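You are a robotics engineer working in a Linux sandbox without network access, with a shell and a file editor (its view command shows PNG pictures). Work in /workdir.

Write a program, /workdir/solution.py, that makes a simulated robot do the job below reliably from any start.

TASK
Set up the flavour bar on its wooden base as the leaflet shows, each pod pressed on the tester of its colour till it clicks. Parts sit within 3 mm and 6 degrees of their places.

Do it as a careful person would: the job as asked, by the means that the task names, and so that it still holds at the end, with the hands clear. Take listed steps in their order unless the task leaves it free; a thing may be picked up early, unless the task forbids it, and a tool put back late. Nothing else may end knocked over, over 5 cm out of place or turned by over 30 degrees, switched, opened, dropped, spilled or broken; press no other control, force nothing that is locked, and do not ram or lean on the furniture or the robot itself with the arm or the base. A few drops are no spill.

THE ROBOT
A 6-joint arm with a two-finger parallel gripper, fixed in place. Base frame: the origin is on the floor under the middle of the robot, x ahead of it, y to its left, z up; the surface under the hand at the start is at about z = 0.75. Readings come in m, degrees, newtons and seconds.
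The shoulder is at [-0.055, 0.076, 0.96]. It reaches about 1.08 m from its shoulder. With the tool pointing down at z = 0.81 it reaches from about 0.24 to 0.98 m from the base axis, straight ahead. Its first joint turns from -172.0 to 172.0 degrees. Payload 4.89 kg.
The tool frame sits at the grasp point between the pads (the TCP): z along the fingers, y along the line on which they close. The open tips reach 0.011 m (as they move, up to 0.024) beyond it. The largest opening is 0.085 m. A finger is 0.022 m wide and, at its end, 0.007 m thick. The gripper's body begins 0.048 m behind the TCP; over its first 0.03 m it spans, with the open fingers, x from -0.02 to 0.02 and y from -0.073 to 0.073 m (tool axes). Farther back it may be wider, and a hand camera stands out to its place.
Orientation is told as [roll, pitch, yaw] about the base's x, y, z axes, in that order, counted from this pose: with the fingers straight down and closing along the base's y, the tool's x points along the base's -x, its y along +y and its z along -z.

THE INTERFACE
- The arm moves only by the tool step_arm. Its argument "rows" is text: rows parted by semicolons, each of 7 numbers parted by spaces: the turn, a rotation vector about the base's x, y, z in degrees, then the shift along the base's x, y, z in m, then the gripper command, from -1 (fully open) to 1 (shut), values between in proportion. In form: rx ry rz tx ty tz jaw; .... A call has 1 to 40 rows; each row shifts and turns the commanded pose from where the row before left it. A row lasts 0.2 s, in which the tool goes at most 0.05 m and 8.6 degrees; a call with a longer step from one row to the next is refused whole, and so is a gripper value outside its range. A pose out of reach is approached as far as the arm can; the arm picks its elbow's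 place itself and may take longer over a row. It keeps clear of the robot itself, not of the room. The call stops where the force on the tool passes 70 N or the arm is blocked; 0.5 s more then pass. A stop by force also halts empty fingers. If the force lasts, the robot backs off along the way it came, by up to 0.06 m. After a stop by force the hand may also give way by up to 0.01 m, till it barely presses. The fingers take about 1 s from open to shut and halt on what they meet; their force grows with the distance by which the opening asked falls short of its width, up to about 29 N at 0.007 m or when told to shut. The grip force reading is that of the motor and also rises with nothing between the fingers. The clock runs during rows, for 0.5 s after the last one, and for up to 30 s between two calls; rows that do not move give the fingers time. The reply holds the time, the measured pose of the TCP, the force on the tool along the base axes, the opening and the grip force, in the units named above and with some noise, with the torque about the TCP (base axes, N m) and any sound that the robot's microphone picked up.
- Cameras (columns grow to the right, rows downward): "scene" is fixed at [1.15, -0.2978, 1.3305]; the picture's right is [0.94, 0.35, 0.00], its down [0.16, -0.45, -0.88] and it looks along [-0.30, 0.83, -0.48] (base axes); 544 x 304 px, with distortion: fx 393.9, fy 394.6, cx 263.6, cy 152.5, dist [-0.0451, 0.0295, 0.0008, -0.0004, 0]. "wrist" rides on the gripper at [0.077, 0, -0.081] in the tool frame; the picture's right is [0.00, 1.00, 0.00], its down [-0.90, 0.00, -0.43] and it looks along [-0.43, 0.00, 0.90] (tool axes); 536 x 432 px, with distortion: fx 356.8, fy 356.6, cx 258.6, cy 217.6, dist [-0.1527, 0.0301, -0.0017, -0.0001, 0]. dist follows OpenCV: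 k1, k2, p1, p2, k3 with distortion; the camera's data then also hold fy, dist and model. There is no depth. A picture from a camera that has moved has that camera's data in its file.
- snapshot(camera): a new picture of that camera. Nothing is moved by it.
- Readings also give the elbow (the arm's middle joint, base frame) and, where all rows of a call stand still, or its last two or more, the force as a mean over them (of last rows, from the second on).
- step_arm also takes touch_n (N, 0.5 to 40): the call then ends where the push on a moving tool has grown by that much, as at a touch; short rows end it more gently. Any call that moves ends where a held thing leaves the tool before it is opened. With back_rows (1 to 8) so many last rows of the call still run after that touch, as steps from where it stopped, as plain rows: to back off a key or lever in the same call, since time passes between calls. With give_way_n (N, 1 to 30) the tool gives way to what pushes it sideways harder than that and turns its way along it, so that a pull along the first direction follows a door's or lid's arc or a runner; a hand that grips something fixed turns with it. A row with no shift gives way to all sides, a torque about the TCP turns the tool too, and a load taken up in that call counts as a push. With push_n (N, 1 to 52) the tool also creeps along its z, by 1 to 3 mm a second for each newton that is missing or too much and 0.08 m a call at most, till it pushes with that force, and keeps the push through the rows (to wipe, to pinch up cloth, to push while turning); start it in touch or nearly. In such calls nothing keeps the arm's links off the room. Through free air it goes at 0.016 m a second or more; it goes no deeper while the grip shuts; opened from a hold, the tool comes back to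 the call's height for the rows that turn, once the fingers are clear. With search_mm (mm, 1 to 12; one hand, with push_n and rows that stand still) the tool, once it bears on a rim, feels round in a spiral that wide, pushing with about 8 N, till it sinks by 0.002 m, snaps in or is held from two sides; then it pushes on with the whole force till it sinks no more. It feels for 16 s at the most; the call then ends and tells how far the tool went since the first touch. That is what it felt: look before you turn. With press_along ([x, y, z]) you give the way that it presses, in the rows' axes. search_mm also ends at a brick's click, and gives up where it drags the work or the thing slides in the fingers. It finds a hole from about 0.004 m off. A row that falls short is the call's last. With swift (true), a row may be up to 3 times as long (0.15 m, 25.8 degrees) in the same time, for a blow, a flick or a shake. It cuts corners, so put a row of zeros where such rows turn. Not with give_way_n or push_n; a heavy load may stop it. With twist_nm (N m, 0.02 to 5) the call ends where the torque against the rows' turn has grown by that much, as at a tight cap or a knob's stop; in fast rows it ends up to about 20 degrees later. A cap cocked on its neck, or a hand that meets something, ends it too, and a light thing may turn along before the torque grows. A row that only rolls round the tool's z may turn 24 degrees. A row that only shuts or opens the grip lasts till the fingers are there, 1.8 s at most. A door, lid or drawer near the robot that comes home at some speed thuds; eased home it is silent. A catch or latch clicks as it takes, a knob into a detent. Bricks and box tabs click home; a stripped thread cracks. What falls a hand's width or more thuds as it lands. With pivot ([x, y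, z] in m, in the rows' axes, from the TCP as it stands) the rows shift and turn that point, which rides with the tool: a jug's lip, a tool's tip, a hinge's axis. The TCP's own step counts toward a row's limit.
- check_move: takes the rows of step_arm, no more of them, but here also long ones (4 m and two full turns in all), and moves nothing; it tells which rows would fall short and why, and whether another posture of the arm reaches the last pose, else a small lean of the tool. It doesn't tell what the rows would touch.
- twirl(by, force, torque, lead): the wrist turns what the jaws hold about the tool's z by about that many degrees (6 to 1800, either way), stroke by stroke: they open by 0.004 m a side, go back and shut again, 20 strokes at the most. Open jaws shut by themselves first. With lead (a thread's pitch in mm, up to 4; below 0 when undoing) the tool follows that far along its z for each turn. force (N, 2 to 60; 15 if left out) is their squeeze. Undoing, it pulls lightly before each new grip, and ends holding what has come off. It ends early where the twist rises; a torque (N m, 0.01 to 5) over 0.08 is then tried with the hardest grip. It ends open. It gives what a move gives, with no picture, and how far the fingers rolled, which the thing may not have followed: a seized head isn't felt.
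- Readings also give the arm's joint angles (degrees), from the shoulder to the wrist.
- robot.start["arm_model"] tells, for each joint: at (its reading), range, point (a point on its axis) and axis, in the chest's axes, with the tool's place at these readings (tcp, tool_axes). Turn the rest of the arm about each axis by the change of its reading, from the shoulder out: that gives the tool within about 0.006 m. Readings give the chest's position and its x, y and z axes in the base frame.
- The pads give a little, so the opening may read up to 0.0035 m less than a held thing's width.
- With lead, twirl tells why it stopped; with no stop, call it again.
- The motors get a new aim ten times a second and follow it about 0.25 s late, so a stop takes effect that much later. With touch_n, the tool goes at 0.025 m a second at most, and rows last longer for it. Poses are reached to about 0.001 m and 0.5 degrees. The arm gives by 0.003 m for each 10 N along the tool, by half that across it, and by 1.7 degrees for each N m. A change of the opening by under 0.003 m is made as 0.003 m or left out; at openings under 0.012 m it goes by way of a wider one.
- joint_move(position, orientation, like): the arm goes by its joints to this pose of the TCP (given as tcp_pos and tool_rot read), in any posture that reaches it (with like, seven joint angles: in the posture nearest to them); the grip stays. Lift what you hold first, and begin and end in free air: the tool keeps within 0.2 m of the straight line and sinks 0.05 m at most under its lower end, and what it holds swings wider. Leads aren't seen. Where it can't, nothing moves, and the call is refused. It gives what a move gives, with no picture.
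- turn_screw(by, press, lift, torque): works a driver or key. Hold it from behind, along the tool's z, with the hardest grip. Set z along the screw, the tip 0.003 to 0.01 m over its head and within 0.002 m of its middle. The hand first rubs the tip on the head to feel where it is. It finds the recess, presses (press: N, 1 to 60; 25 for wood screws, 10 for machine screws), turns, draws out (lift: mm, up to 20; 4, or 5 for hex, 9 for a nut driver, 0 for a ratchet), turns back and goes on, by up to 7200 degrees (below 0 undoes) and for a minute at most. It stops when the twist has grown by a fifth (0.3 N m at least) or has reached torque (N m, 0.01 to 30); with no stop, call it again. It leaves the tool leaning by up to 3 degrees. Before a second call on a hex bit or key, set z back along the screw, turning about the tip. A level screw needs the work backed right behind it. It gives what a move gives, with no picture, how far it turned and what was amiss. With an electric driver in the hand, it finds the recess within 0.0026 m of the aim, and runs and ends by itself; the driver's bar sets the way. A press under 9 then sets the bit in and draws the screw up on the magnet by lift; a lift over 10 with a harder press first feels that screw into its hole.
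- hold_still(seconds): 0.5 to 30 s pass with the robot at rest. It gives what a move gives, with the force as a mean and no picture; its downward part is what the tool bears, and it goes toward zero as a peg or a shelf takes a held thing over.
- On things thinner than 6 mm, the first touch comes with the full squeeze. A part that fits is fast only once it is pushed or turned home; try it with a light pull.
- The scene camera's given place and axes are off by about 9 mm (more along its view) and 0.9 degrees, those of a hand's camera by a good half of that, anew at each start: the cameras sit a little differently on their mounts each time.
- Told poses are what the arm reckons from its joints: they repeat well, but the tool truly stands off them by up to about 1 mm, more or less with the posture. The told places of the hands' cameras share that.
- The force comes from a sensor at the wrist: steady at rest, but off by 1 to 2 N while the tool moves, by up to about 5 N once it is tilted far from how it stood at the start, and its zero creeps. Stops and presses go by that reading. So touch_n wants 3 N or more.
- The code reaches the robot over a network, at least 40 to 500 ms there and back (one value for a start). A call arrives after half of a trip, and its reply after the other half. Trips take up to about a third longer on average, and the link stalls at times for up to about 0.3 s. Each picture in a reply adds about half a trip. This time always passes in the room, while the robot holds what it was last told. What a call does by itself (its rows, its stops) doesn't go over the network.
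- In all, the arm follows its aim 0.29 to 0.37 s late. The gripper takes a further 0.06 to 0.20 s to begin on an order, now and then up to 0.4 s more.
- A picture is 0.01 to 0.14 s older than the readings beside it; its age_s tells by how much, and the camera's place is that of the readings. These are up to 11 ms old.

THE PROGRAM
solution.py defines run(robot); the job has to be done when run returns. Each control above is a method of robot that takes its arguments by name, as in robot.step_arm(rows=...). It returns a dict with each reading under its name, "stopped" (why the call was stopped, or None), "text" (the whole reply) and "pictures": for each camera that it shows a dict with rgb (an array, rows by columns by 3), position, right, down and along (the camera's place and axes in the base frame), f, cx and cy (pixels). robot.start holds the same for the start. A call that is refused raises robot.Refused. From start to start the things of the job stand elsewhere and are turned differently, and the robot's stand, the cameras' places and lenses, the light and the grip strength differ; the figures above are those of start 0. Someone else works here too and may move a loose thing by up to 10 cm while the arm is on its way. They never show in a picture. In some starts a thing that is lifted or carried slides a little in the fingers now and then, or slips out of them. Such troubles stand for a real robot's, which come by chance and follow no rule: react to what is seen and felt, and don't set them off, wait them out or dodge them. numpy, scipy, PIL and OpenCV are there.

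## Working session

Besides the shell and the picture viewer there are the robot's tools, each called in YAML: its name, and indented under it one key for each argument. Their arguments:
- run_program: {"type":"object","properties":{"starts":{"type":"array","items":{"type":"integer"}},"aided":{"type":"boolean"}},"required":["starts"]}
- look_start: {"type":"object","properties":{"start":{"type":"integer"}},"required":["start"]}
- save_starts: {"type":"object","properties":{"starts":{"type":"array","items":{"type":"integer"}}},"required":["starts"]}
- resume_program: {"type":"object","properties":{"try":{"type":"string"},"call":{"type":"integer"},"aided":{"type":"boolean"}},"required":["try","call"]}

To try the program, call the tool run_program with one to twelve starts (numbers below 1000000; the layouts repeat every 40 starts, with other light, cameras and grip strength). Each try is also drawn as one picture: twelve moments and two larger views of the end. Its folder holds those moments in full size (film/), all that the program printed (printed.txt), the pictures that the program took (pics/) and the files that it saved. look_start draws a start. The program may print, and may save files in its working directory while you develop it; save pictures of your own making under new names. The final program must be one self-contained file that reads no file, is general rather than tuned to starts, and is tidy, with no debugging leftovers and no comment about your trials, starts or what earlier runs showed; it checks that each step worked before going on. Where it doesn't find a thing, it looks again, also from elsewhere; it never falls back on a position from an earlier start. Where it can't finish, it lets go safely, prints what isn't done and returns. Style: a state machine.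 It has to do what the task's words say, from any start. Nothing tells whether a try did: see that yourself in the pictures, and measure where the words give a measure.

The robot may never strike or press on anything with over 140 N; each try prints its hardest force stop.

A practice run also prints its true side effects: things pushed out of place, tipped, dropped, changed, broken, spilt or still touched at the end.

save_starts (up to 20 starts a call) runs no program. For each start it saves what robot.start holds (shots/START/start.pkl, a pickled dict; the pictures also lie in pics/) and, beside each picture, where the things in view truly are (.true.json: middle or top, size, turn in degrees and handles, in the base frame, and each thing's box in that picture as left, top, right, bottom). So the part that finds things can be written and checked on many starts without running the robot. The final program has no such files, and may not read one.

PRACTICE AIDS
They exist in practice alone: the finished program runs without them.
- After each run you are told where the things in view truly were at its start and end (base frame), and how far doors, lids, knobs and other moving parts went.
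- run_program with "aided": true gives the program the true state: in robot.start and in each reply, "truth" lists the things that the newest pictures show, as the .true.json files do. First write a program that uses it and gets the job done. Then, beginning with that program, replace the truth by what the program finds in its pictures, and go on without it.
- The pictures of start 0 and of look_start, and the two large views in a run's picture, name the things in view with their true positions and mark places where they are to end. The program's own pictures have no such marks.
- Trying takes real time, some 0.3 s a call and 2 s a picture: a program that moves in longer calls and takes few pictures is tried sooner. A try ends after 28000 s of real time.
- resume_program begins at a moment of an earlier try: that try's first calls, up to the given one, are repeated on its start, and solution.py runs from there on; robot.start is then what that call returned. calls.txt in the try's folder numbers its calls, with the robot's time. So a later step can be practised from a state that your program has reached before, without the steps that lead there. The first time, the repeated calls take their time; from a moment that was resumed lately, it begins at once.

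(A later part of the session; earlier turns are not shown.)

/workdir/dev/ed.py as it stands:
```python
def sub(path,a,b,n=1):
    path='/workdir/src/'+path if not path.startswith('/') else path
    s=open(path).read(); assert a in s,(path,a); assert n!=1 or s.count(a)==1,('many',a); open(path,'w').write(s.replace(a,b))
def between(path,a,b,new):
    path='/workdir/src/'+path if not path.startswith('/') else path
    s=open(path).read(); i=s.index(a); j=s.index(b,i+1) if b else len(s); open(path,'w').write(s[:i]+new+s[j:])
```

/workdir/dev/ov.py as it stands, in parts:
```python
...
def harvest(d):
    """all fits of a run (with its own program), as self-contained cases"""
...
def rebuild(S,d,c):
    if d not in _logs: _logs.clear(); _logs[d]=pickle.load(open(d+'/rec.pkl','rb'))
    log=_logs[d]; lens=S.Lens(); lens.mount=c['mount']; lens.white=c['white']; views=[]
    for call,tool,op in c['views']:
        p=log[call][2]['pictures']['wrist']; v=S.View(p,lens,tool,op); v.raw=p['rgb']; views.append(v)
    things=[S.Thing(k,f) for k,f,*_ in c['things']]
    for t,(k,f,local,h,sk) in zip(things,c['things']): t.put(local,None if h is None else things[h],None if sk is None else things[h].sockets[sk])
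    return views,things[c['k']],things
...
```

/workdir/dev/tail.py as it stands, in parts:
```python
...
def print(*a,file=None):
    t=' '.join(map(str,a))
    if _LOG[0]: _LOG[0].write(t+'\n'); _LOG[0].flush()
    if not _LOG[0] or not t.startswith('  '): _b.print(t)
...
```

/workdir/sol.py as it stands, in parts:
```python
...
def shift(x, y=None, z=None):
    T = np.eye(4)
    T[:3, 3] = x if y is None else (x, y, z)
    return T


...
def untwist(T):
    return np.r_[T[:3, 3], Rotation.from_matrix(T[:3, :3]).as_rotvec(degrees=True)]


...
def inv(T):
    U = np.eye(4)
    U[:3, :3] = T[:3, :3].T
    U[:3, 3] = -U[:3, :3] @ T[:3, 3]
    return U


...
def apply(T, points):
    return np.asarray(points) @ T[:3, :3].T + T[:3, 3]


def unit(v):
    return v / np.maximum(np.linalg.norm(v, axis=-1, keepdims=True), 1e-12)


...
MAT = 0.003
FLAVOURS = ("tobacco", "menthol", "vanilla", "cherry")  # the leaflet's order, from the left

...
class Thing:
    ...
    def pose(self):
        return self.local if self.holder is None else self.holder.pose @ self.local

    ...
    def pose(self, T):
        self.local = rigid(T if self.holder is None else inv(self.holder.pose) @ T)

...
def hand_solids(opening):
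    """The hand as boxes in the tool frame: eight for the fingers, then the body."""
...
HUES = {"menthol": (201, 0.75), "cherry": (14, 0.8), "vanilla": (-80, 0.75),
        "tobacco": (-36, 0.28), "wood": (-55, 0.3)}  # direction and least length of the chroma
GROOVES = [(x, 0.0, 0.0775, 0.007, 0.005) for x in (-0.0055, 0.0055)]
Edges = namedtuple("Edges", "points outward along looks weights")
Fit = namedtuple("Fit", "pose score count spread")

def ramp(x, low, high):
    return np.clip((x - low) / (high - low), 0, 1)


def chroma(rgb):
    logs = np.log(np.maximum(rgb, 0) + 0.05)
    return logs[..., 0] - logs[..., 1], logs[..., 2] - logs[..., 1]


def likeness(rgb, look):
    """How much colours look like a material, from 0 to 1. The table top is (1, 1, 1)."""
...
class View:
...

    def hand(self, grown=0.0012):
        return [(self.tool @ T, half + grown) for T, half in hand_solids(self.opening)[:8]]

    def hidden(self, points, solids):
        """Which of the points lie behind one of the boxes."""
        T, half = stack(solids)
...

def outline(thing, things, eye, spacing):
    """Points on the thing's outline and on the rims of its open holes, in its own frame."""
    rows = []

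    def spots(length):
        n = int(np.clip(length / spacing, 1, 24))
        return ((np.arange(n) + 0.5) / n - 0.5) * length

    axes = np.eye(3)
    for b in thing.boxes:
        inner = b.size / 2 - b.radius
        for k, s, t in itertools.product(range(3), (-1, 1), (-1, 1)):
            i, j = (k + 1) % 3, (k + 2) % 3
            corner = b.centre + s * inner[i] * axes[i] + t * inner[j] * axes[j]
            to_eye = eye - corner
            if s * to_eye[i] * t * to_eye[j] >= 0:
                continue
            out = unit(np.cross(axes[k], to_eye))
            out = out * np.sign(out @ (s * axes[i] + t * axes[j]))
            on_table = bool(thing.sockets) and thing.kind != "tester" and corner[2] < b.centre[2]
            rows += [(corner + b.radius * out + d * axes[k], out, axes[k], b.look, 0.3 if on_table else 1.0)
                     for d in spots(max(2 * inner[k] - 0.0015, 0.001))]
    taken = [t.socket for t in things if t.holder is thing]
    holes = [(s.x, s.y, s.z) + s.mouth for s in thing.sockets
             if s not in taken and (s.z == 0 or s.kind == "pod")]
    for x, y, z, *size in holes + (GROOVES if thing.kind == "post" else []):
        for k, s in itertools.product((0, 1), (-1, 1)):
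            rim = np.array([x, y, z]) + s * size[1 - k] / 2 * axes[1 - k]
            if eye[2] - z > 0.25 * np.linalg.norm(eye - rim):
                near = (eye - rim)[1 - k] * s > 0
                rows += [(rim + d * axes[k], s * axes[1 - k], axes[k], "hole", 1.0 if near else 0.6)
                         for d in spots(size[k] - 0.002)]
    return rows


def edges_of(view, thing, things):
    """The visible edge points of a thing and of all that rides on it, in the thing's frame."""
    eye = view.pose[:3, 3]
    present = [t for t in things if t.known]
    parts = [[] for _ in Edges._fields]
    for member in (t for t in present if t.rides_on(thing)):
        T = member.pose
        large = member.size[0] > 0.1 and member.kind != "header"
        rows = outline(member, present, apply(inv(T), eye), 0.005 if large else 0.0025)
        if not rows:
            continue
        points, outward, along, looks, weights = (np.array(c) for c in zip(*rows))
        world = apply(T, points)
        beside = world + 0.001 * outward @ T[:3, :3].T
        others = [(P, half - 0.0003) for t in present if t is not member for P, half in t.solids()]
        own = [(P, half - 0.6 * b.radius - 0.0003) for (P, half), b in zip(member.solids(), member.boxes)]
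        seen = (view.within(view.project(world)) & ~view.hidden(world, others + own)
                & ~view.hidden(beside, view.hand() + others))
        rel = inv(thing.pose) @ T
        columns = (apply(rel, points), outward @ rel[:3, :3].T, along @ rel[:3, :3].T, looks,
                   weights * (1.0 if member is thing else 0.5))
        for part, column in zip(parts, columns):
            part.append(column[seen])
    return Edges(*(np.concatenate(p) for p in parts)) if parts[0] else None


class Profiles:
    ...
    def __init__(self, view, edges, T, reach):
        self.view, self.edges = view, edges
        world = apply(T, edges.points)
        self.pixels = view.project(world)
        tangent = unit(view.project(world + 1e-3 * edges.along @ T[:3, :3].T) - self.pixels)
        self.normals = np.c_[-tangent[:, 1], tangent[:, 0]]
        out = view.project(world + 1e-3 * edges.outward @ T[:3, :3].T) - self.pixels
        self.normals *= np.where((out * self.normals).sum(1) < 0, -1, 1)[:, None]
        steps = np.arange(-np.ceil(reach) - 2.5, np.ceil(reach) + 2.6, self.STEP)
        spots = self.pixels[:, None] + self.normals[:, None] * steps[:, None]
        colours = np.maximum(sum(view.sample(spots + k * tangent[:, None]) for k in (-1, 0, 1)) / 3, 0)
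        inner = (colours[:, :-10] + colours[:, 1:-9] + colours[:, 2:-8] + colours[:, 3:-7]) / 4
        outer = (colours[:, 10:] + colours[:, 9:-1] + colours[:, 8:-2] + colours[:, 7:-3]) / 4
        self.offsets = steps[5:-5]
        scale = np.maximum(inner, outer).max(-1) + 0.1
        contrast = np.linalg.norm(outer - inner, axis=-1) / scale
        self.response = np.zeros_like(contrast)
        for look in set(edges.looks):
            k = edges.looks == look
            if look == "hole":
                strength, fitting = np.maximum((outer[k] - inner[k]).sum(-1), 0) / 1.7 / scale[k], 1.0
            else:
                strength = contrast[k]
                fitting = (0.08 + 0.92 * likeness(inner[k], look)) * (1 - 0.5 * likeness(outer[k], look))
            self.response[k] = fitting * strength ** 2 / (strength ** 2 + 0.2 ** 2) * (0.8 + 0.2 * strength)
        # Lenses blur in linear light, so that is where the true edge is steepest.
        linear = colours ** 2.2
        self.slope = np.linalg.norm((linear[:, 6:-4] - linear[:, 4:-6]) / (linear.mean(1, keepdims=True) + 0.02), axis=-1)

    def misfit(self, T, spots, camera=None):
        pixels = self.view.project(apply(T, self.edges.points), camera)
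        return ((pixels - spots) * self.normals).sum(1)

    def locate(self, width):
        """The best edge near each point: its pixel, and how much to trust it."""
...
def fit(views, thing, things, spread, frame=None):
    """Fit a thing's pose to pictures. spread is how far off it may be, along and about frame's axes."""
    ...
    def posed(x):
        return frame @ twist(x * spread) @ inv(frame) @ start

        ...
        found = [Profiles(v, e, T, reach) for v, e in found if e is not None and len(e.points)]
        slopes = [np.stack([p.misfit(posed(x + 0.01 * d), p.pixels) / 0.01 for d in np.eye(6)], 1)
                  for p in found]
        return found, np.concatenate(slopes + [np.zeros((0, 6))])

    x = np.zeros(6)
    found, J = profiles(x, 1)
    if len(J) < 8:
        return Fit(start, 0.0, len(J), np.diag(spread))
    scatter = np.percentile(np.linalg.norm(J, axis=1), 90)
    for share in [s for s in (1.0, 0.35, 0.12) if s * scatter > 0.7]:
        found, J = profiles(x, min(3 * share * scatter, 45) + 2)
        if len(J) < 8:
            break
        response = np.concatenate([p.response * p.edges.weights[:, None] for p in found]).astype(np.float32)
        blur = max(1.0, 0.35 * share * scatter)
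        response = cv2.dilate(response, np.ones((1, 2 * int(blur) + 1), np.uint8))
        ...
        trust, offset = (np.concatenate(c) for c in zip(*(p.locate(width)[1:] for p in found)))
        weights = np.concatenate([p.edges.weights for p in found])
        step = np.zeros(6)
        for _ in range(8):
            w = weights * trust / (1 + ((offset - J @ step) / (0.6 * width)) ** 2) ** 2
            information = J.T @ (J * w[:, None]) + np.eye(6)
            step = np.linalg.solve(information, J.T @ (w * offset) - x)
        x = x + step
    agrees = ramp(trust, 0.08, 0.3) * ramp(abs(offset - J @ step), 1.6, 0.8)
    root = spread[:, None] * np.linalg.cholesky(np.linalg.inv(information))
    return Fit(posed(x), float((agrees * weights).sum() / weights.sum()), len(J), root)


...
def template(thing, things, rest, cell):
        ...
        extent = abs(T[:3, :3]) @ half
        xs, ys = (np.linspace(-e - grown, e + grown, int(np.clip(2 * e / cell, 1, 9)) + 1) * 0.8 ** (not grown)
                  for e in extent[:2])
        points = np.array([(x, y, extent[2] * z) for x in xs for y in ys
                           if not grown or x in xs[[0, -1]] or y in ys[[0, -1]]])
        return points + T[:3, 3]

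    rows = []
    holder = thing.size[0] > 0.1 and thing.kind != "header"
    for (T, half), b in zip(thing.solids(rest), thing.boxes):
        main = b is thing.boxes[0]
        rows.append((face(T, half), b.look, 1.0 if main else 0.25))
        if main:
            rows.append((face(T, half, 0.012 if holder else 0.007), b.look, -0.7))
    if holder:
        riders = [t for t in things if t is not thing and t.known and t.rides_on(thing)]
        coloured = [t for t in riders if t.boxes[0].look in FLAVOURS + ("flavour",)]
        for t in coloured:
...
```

```bash
cd /workdir/dev; export OMP_NUM_THREADS=1; python3 - <<'E'
from ed import *
p='p3_vision.py'
sub(p,'"tobacco": (-36, 0.28), "wood": (-55, 0.3)}','"tobacco": (-38, 0.33), "wood": (-54, 0.3)}')
sub(p,'''    def hand(self, grown=0.0012):
        return [(self.tool @ T, half + grown) for T, half in hand_solids(self.opening)[:8]]
''','''    def hand(self, grown=0.0012):
        """The fingers' boxes, a little larger than they are except between the pads."""
        return [(self.tool @ shift(0, np.sign(T[1, 3]) * grown, 0) @ T, half + grown)
                for T, half in hand_solids(self.opening)[:8]]
''')
between(p,'def outline(','def edges_of(','''def outline(thing, things, eye, spacing):
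    """Points on the thing's outline and on the rims of its open holes, in its own frame."""
    rows = []

    def add(middle, length, out, along, look, weight):
        n = int(np.clip(length / spacing, 1, 24))
        rows.extend((middle + ((k + 0.5) / n - 0.5) * length * along, out, along, look, weight * max(1, 4 / n))
                    for k in range(n))

    axes = np.eye(3)
    for b in thing.boxes:
        inner = b.size / 2 - b.radius
        for k, s, t in itertools.product(range(3), (-1, 1), (-1, 1)):
            i, j = (k + 1) % 3, (k + 2) % 3
            corner = b.centre + s * inner[i] * axes[i] + t * inner[j] * axes[j]
            to_eye = eye - corner
            facing = np.array([s * to_eye[i], t * to_eye[j]]) / np.linalg.norm(to_eye)
            length = max(2 * inner[k] - 0.0015, 0.001)
            out = unit(np.cross(axes[k], to_eye))
            out = out * np.sign(out @ (s * axes[i] + t * axes[j]))
            if facing.prod() < 0:
                on_table = thing.kind in HOLDERS and corner[2] < b.centre[2]
                add(corner + b.radius * out, length, out, axes[k], b.look, 0.3 if on_table else 1.0)
            elif facing.min() > 0.15 and b.size[k] < 0.005:
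                add(corner, length, out, axes[k], "crease", 0.7)
    taken = [t.socket for t in things if t.holder is thing]
    holes = [(s.x, s.y, s.z) + s.mouth for s in thing.sockets
             if s not in taken and (s.z == 0 or s.kind == "pod")]
    for x, y, z, *size in holes + (GROOVES if thing.kind == "post" else []):
        for k, s in itertools.product((0, 1), (-1, 1)):
            rim = np.array([x, y, z]) + s * size[1 - k] / 2 * axes[1 - k]
            if eye[2] - z > 0.25 * np.linalg.norm(eye - rim):
                near = (eye - rim)[1 - k] * s > 0
                weight = (1.0 if near else 0.6) * min(1.0, max(size[k] / spacing, 2) / 4)
                add(rim, size[k] - 0.002, s * axes[1 - k], axes[k], "hole", weight)
    return rows


''')
sub(p,'''        large = member.size[0] > 0.1 and member.kind != "header"
        rows = outline(member, present, apply(inv(T), eye), 0.005 if large else 0.0025)''','''        rows = outline(member, present, apply(inv(T), eye), 0.005 if member.kind in HOLDERS else 0.0025)''')
between(p,'        scale = np.maximum(inner, outer).max(-1) + 0.1','        # Lenses blur','''        scale = np.maximum(inner, outer).max(-1) + 0.1
        tint = np.hypot(*np.subtract(chroma(outer), chroma(inner)))
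        contrast = np.hypot(np.linalg.norm(outer - inner, axis=-1) / scale, 0.7 * tint)
        self.response = np.zeros_like(contrast)
        self.blends = np.zeros(len(contrast))  # how much the thing's own colour goes on beyond the edge
        for look in set(edges.looks):
            k = edges.looks == look
            strength, fitting = contrast[k], 1.0
            if look == "hole":
                strength = np.maximum((outer[k] - inner[k]).sum(-1), 0) / 1.7 / scale[k]
            elif look == "crease":
                fitting = ramp(tint[k], 0.8, 0.4)
            else:
                within, beyond = likeness(inner[k], look), likeness(outer[k], look)
                fitting = (0.08 + 0.92 * within) * (1 - 0.4 * beyond)
                if look in ("grey", "white"):
                    self.blends[k] = np.minimum(within, beyond)[:, len(self.offsets) // 2]
            self.response[k] = fitting * strength ** 2 / (strength ** 2 + 0.18 ** 2) * (0.8 + 0.2 * strength)
        self.slack = np.maximum(1.0, 0.0005 * view.focal[0] / np.linalg.norm(world - view.pose[:3, 3], axis=1))
''')
sub(p,'''    agrees = ramp(trust, 0.08, 0.3) * ramp(abs(offset - J @ step), 1.6, 0.8)
    root = spread[:, None] * np.linalg.cholesky(np.linalg.inv(information))
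    return Fit(posed(x), float((agrees * weights).sum() / weights.sum()), len(J), root)
''','''    slack, blends = (np.concatenate(c) for c in zip(*((p.slack, p.blends) for p in found)))
    agrees = ramp(trust, 0.07, 0.27) * ramp(abs(offset - J @ step) / slack, 1.6, 0.8)
    return Fit(posed(x), float(agrees @ weights / ((1 - 0.5 * blends * (1 - agrees)) @ weights)), len(J))
''')
sub(p,'"pose score count spread"','"pose score count"')
sub(p,'return Fit(start, 0.0, len(J), np.diag(spread))','return Fit(start, 0.0, len(J))',0)
sub(p,'''    holder = thing.size[0] > 0.1 and thing.kind != "header"
''','''    holder = thing.kind in HOLDERS
''')
sub('p1_model.py','''FLAVOURS = (''','''HOLDERS = ("base", "tester rack", "plate rack")
FLAVOURS = (''')
E
cd ..; ./build.sh; cd dev; python3 roc.py; cat > held.py <<'E'
from ov import *
import sol as S
np.set_printoptions(suppress=True,precision=1,linewidth=200)
K=np.array([1e3,1e3,1e3,1,1,1])
for d in sys.argv[1:]:
    seen=set(); print(d)
    for c in harvest(d):
        if c['state'] not in('carry','aim') or c['quiet'] or c['call'] in seen: continue
        views,t,things=rebuild(S,d,c)
        if t.holder is None or t.holder.kind!='hand': continue
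        seen.add(c['call'])
        if c['state']!='aim': continue
        a,b=(S.fit(views,t,things,sp,views[0].tool) for sp in (S.GRIPPED,S.SLID)); F=views[0].tool
        f=lambda r:S.untwist(S.shift(-t.local[:3,3])@S.inv(F)@r.pose@S.inv(t.pose)@F@S.shift(t.local[:3,3]))*K
        if b.score>a.score+0.04 or a.score<0.6: print('  ',c['call'],t.name,'%.2f %.2f'%(a.score,b.score),f(a),f(b))
E
sed -i 's/^GRIPPED = .*/GRIPPED = (0.0005, 0.0006, 0.0004, 0.3, 0.5, 0.3)/; s/^SLID = .*/SLID = (0.004, 0.0006, 0.004, 0.3, 6.0, 0.3)/' ../src/p4_scene.py; ../build.sh; python3 held.py ../runs/011_start25 ../runs/011_start39 ../runs/011_start8 ../runs/010_start12
```

```text
header   pos n22 [0.64 0.78 0.85] col [0.58 0.69 0.8 ] | neg n1 [0. 0. 0.] col [0. 0. 0.]
plate    pos n54 [0.63 0.71 0.93] col [0.38 0.57 0.78] | neg n40 [0.01 0.17 0.62] col [0.   0.07 0.29]
plateT   pos n15 [0.61 0.66 0.79] col [0.62 0.64 0.81] | neg n3 [0.63 0.68 0.69] col [0.85 0.85 0.85]
pod      pos n41 [0.45 0.64 0.87] col [0.4  0.66 0.79] | neg n31 [0.07 0.18 0.39] col [0.   0.   0.05]
podT     pos n11 [0.66 0.71 0.84] col [0.54 0.57 0.82] | neg n5 [0.   0.07 0.11] col [0.01 0.22 0.23]
post     pos n30 [0.71 0.72 0.86] col [0.36 0.56 0.87] | neg n11 [0.18 0.39 0.39] col [0.74 0.77 0.87]
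tester   pos n51 [0.67 0.8  0.9 ] col [0.03 0.68 0.83] | neg n33 [0.1  0.16 0.21] col [0.   0.15 0.29]
testerT  pos n17 [0.68 0.72 0.81] col [0.41 0.42 0.79] | neg n4 [0.14 0.19 0.2 ] col [0.82 0.86 0.87]
[]
../runs/011_start25
   30 tobacco plate 0.74 0.95 [ 0.1  0.2  0.1 -0.1 -0.   0. ] [ 1.7  0.2  4.6 -0.   2.8 -0. ]
   43 tobacco plate 0.69 0.97 [ 0.2 -0.1  0.1 -0.  -0.  -0. ] [ 1.7 -0.2  5.  -0.   2.9  0. ]
   68 tobacco plate 0.77 0.94 [ 0.2 -0.1  0.1 -0.  -0.1  0. ] [ 1.7 -0.1  5.  -0.   3.3 -0. ]
   81 tobacco plate 0.77 0.88 [-0.  -0.7  0.  -0.  -0.   0. ] [ 1.1 -0.7  2.3 -0.  -0.8  0. ]
   119 tobacco plate 0.76 0.83 [ 0.  -0.7  0.   0.1 -0.   0. ] [ 1.3 -0.6  1.2  0.1 -1.3 -0. ]
   132 tobacco plate 0.75 0.83 [ 0. -0.  0.  0. -0. -0.] [ 3.7 -0.1  2.6  0.   4.1 -0. ]
   181 cherry plate 0.89 0.99 [-0.3 -0.7 -0.1  0.1 -0.1 -0. ] [-0.1 -0.7 -1.7  0.1  3.3 -0. ]
   232 menthol tester 0.83 0.92 [-0.2 -0.5 -0.1  0.  -0.1 -0. ] [-1.5 -0.7  1.8 -0.1  0.6  0. ]
   270 menthol tester 0.78 0.87 [-0.2 -0.1 -0.2 -0.   0.1  0. ] [-0.8 -0.2  0.6 -0.1  0.5 -0. ]
   536 post 0.90 0.95 [-0.1 -0.2 -0.  -0.1  0.   0. ] [-1.  -0.2  1.4 -0.1  0.4  0. ]
../runs/011_start39
   361 post 0.65 0.71 [ 0.3 -0.1  0.2 -0.2 -0.   0. ] [ 1.5  0.  -1.  -0.2 -0.2  0.1]
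   381 header 0.00 0.00 [ 0. -0. -0.  0. -0. -0.] [ 0. -0. -0.  0. -0. -0.]
../runs/011_start8
   30 tobacco plate 0.63 0.96 [-0.  -0.4 -0.   0.  -0.  -0. ] [-0.4 -0.5 -2.4  0.   0.5 -0. ]
   48 menthol plate 0.77 0.99 [ 0.  -0.2  0.   0.   0.   0. ] [-1.  -0.2 -1.4 -0.  -0.1  0. ]
   66 vanilla plate 0.94 1.00 [ 0.2 -0.3  0.   0.1  0.1  0. ] [ 0.4 -0.3 -0.8  0.1  0.6  0. ]
../runs/010_start12
   30 tobacco plate 0.86 0.92 [ 0.4 -0.4  0.1  0.1  0.2 -0. ] [ 0.7 -0.5  1.8  0.1 -2.5 -0. ]
   50 menthol plate 0.67 0.90 [ 0.3  0.5  0.  -0.1  0.1  0.1] [ 1.5  0.4  0.4 -0.1  0.9  0. ]
   110 tobacco tester 0.83 0.87 [ 0.1 -0.1 -0.3  0.   0.5 -0. ] [ 0.5 -0.1 -0.8  0.   0.4 -0. ]
   222 tobacco pod 0.68 0.72 [ 0.1 -0.3  0.   0.1  0.  -0. ] [-0.1 -0.2  0.3  0.1  5.  -0.1]
```

```bash
cd /workdir && ls && wc -l src/*.py
```

```text
build.sh
dev
pics
runs
shots
sol.py
solution.py
src
start0
v
  285 src/p1_model.py
  292 src/p2_plan.py
  420 src/p3_vision.py
  134 src/p4_scene.py
   79 src/p5_arm.py
  464 src/p6_job.py
 1674 total
```

```bash
cd /workdir && cat src/p1_model.py
```

```text
"""Set up the flavour bar: plates, testers, pods, posts and header, in the leaflet's order.

The hand camera is first calibrated on the holes of the wooden base. Every thing is then
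kept as a few boxes whose pose is fitted to the pictures; grasps and paths are planned
against these boxes. A state machine (Job) takes each part from look to check.
Lengths are in metres and angles in degrees; a pose is a 4 x 4 matrix.
"""
import itertools
from collections import Counter, namedtuple

import cv2
import numpy as np
from scipy.optimize import least_squares
from scipy.spatial.transform import Rotation

# ------------------------------------------------------------------ poses

UP = np.array([0.0, 0.0, 1.0])
DOWN_TOOL = np.diag([-1.0, 1.0, -1.0, 1.0])


def shift(x, y=None, z=None):
    T = np.eye(4)
    T[:3, 3] = x if y is None else (x, y, z)
    return T


def twist(v):
    """The pose made of a shift v[:3] and a rotation vector v[3:]."""
    T = shift(v[:3])
    T[:3, :3] = cv2.Rodrigues(np.radians(np.asarray(v[3:], float)))[0]
    return T


def untwist(T):
    return np.r_[T[:3, 3], Rotation.from_matrix(T[:3, :3]).as_rotvec(degrees=True)]


def turn(axis, angle):
    axis = np.eye(3)["xyz".index(axis)] if isinstance(axis, str) else np.asarray(axis)
    return twist(np.r_[0, 0, 0, axis * angle])


def inv(T):
    U = np.eye(4)
    U[:3, :3] = T[:3, :3].T
    U[:3, 3] = -U[:3, :3] @ T[:3, 3]
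    return U


def rigid(T):
    """The pose without the rounding errors that pile up in its axes."""
    U = T.copy()
    u, _, vt = np.linalg.svd(T[:3, :3])
    U[:3, :3] = u @ vt
    return U


def apply(T, points):
    return np.asarray(points) @ T[:3, :3].T + T[:3, 3]


def unit(v):
    return v / np.maximum(np.linalg.norm(v, axis=-1, keepdims=True), 1e-12)


def apart(A, B):
    """The distance and the angle between two poses."""
    v = untwist(inv(A) @ B)
    return np.linalg.norm(v[:3]), np.linalg.norm(v[3:])


def heading(direction):
    return np.degrees(np.arctan2(direction[1], direction[0]))


def tilt_of(direction):
    """The angle between a direction and straight up."""
    return np.degrees(np.arccos(np.clip(direction[2], -1, 1)))


# ------------------------------------------------------------------ the kit

TABLE_Z = 0.75
MAT = 0.003
HOLDERS = ("base", "tester rack", "plate rack")
FLAVOURS = ("tobacco", "menthol", "vanilla", "cherry")  # the leaflet's order, from the left

Box = namedtuple("Box", "centre size look radius")
Socket = namedtuple("Socket", "kind x y z depth mouth")  # z is the height of its mouth


def box(centre, size, look, radius=0.0):
    return Box(np.array(centre) / 1000, np.array(size) / 1000, look, radius / 1000)


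def sockets(kind, xs, y, depth, mouth, z=0):
    return [Socket(kind, x / 1000, y / 1000, z / 1000, depth / 1000, (mouth[0] / 1000, mouth[1] / 1000))
            for x in xs]


# The kit's sizes, in millimetres.
BASE_ROW, RACK_ROW = (-78, -26, 26, 78), (-69, -23, 23, 69)
SHAPES = {
    "base": [box((0, 0, -12), (230, 110, 24), "wood")],
    "tester rack": [box((0, -1.9, -9), (189.5, 129.6, 18), "grey")],
    "plate rack": [box((0, 4.5, -9), (189.6, 152, 18), "grey")],
    "plate": [box((0, 0, 0), (39.8, 3.7, 44), "flavour", 0.3)],
    "tester": [box((0, 0, 0), (23.8, 12.9, 78), "flavour", 2.8)],
    "pod": [box((0, 0, -1.75), (23.8, 12.8, 16.5), "flavour", 1.6),
            box((0, 0, 12), (19.8, 8.9, 11), "black", 2.8),
            box((0, 0, -13.5), (18, 7.6, 8), "black", 0.3)],
    "post": [box((0, 0, 0), (17.9, 14, 155), "grey", 0.5)],
    "header": [box((0, 0, 0), (170, 3.8, 60), "white", 0.3)],
}
SOCKETS = {
    "base": sockets("plate", BASE_ROW, -40, 12, (41.2, 5))
    + sockets("tester", BASE_ROW, -2, 17, (25.2, 14.2))
    + sockets("post", (-88, 88), 38.2, 19, (19.2, 15.2))
    + sockets("header", (0,), 38.2, 40, (171, 5), z=136),
    "tester rack": sockets("tester", RACK_ROW, 30, 14, (25.8, 14.8))
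    + sockets("pod", RACK_ROW, -37, 8, (19.6, 9.6)),
    "plate rack": sockets("plate", RACK_ROW, -51.5, 13, (41.7, 5.2))
    + sockets("post", (-45, 45), -0.3, 14, (19.9, 15.9))
    + sockets("header", (0,), 58.7, 13, (171.7, 5.2)),
    "tester": sockets("pod", (0,), 0, 8, (19, 9.3), z=39),
}


class Thing:
    """A part or a holder. Its pose is kept relative to what carries it."""

    def __init__(self, kind, flavour=None):
        self.kind, self.flavour = kind, flavour
        self.name = f"{flavour} {kind}" if flavour else kind
        self.boxes = [b._replace(look=flavour or b.look) if b.look == "flavour" else b
                      for b in SHAPES.get(kind, [])]
        self.sockets = SOCKETS.get(kind, [])
        self.size = 2 * np.max([abs(b.centre) + b.size / 2 for b in self.boxes] + [np.zeros(3)], 0)
        self.holder = self.socket = self.local = None

    @property
    def known(self):
        return self.local is not None and (self.holder is None or self.holder.known)

    @property
    def pose(self):
        return self.local if self.holder is None else self.holder.pose @ self.local

    @pose.setter
    def pose(self, T):
        self.local = rigid(T if self.holder is None else inv(self.holder.pose) @ T)

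    def put(self, local, holder=None, socket=None):
        self.local, self.holder, self.socket = None if local is None else rigid(local), holder, socket

    def seat(self, socket):
        """The pose, in the holder's frame, of this part when it is home in a socket."""
        return shift(socket.x, socket.y, socket.z - socket.depth + self.size[2] / 2)

    @property
    def root(self):
        return self if self.holder is None else self.holder.root

    def rides_on(self, other):
        return self is other or (self.holder is not None and self.holder.rides_on(other))

    def solids(self, T=None):
        T = self.pose if T is None else T
        return [(T @ shift(b.centre), b.size / 2) for b in self.boxes]

    def lowest(self, T=None):
        """The height of its lowest corner."""
        return min(P[2, 3] - abs(P[2, :3]) @ half for P, half in self.solids(T))


# ------------------------------------------------------------------ the robot's body

MAX_OPENING = 0.085
CAMERA_AT = np.array([0.077, 0.0, -0.081])
CAMERA_ALONG = unit(np.array([-0.43, 0.0, 0.903]))


def tip_reach(opening):
    """How far the fingertips stand beyond the TCP; they swing forward as they shut."""
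    return np.sqrt(0.05715 ** 2 - (opening / 2 - 0.0055) ** 2) - 0.0325


def hand_solids(opening):
    """The hand as boxes in the tool frame: eight for the fingers, then the body."""
    w, e = opening / 2, tip_reach(opening)
    spans = []
    for x, y0, y1, z0, z1 in ((0.011, w, w + 0.008, e - 0.016, e),
                              (0.011, w, w + 0.013, e - 0.038, e - 0.016),
                              (0.0195, w, w + 0.028, e - 0.05, e - 0.038),
                              (0.0195, min(w, 0.012), w + 0.035, e - 0.066, e - 0.05)):
        spans += [(-x, x, y0, y1, z0, z1), (-x, x, -y1, -y0, z0, z1)]
    half_span = 0.062 + 0.012 * opening / MAX_OPENING
    spans += [(-0.02, 0.02, -half_span, half_span, -0.095, -0.042),
              (-0.039, 0.039, -0.039, 0.039, -0.15, -0.062),
              (0.03, 0.108, -0.028, 0.028, -0.125, -0.06)]
    spans = np.array(spans).reshape(-1, 3, 2)
    return [(shift(s.mean(1)), (s[:, 1] - s[:, 0]) / 2) for s in spans]


def stack(solids):
    if not solids:
        return np.zeros((0, 4, 4)), np.zeros((0, 3))
    return np.array([s[0] for s in solids]), np.array([s[1] for s in solids])


def box_gap(A, a_half, B, b_half, far=0.04):
    """The least gap between any box of one set and any of another (separating axes)."""
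    if not len(A) or not len(B):
        return far
    extent_a = np.einsum("nij,nj->ni", abs(A[:, :3, :3]), a_half)
    extent_b = np.einsum("nij,nj->ni", abs(B[:, :3, :3]), b_half)
    rough = abs(A[:, None, :3, 3] - B[None, :, :3, 3]) - extent_a[:, None] - extent_b[None]
    i, j = np.nonzero(rough.max(-1) < far)
    if not len(i):
        return far
    Ra, Rb = A[i, :3, :3].transpose(0, 2, 1), B[j, :3, :3].transpose(0, 2, 1)
    crossed = np.cross(Ra[:, :, None], Rb[:, None]).reshape(-1, 9, 3)
    axes = unit(np.concatenate([Ra, Rb, crossed], 1))
    gaps = (abs(axes @ (A[i, :3, 3] - B[j, :3, 3])[..., None])
            - abs(axes @ A[i, :3, :3]) @ a_half[i][..., None]
            - abs(axes @ B[j, :3, :3]) @ b_half[j][..., None])
    return min(far, gaps.max(1).min())


class Kinematics:
    """The arm's posture for tool poses, from the link lengths in the robot's own model."""

    def __init__(self, start):
        model, chest = start["arm_model"], np.array(start["chest position"])
        points, axes = np.array(model["point"]) + chest, np.array(model["axis"])
        tcp = np.array(model["tcp"]) + chest

        def across(v, axis):
            return np.linalg.norm(np.cross(v, axis))

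        self.shoulder = points[0]
        self.upper = across(points[3] - points[1], axes[1])
        self.fore = across(points[4] - points[3], axes[1])
        self.tool = abs((tcp - points[5]) @ axes[6])
        wrist = tcp - self.tool * axes[6]
        self.side = (wrist - self.shoulder) @ axes[1]
        self.link = across(wrist - points[4], axes[1])
        self.roll_limit = model["range"][6][1] - 4

    def posture(self, tools):
        """For each pose: the reach to spare, the last joint's angle and points along the arm."""
        z = tools[:, :3, 2]
        wrist = tools[:, :3, 3] - self.tool * z
        w = wrist - self.shoulder
        radius = np.maximum(np.hypot(w[:, 0], w[:, 1]), self.side + 1e-3)
        q = np.arctan2(w[:, 1], w[:, 0]) - np.arcsin(self.side / radius)
        left = np.stack([-np.sin(q), np.cos(q), 0 * q], -1)
        across = np.cross(z, left)
        link = unit(across)
        knuckle = wrist - self.link * link
        forearm_end = knuckle - self.side * left
        span = forearm_end - self.shoulder
        d = np.linalg.norm(span, axis=1)
        spare = np.minimum(self.upper + self.fore - d, d - 0.25)
        spare = np.where(np.linalg.norm(across, axis=1) > 0.3, spare, -1.0)
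        x = -tools[:, :3, 0]
        roll = np.degrees(np.arctan2(-(np.cross(x, link) * z).sum(1), (x * link).sum(1)))
        along = (d ** 2 + self.upper ** 2 - self.fore ** 2) / (2 * d)
        rise = np.sqrt(np.maximum(self.upper ** 2 - along ** 2, 0))
        elbow = self.shoulder + unit(span) * along[:, None] + np.cross(unit(span), left) * rise[:, None]
        chain = [wrist + 0.08 * z, wrist + 0.04 * z, wrist, knuckle + 0.05 * link, knuckle,
                 knuckle - 0.045 * link, knuckle - 0.07 * left, forearm_end, forearm_end - 0.03 * left]
        chain += [forearm_end + (elbow - forearm_end) * k for k in np.arange(0.15, 1, 0.14)]
        radii = np.array([0.045] * 2 + [0.055] * 7 + [0.045] * 7)
        return spare, roll, np.stack(chain, 1), radii

    def spare(self, tools):
        """The least reach to spare along a run of poses; below zero it can't be followed."""
        spare, roll, _, _ = self.posture(np.asarray(tools))
        if abs(roll).max() > self.roll_limit or abs(np.diff(roll)).max(initial=0) > 90:
            return -1.0
        return spare.min()
```

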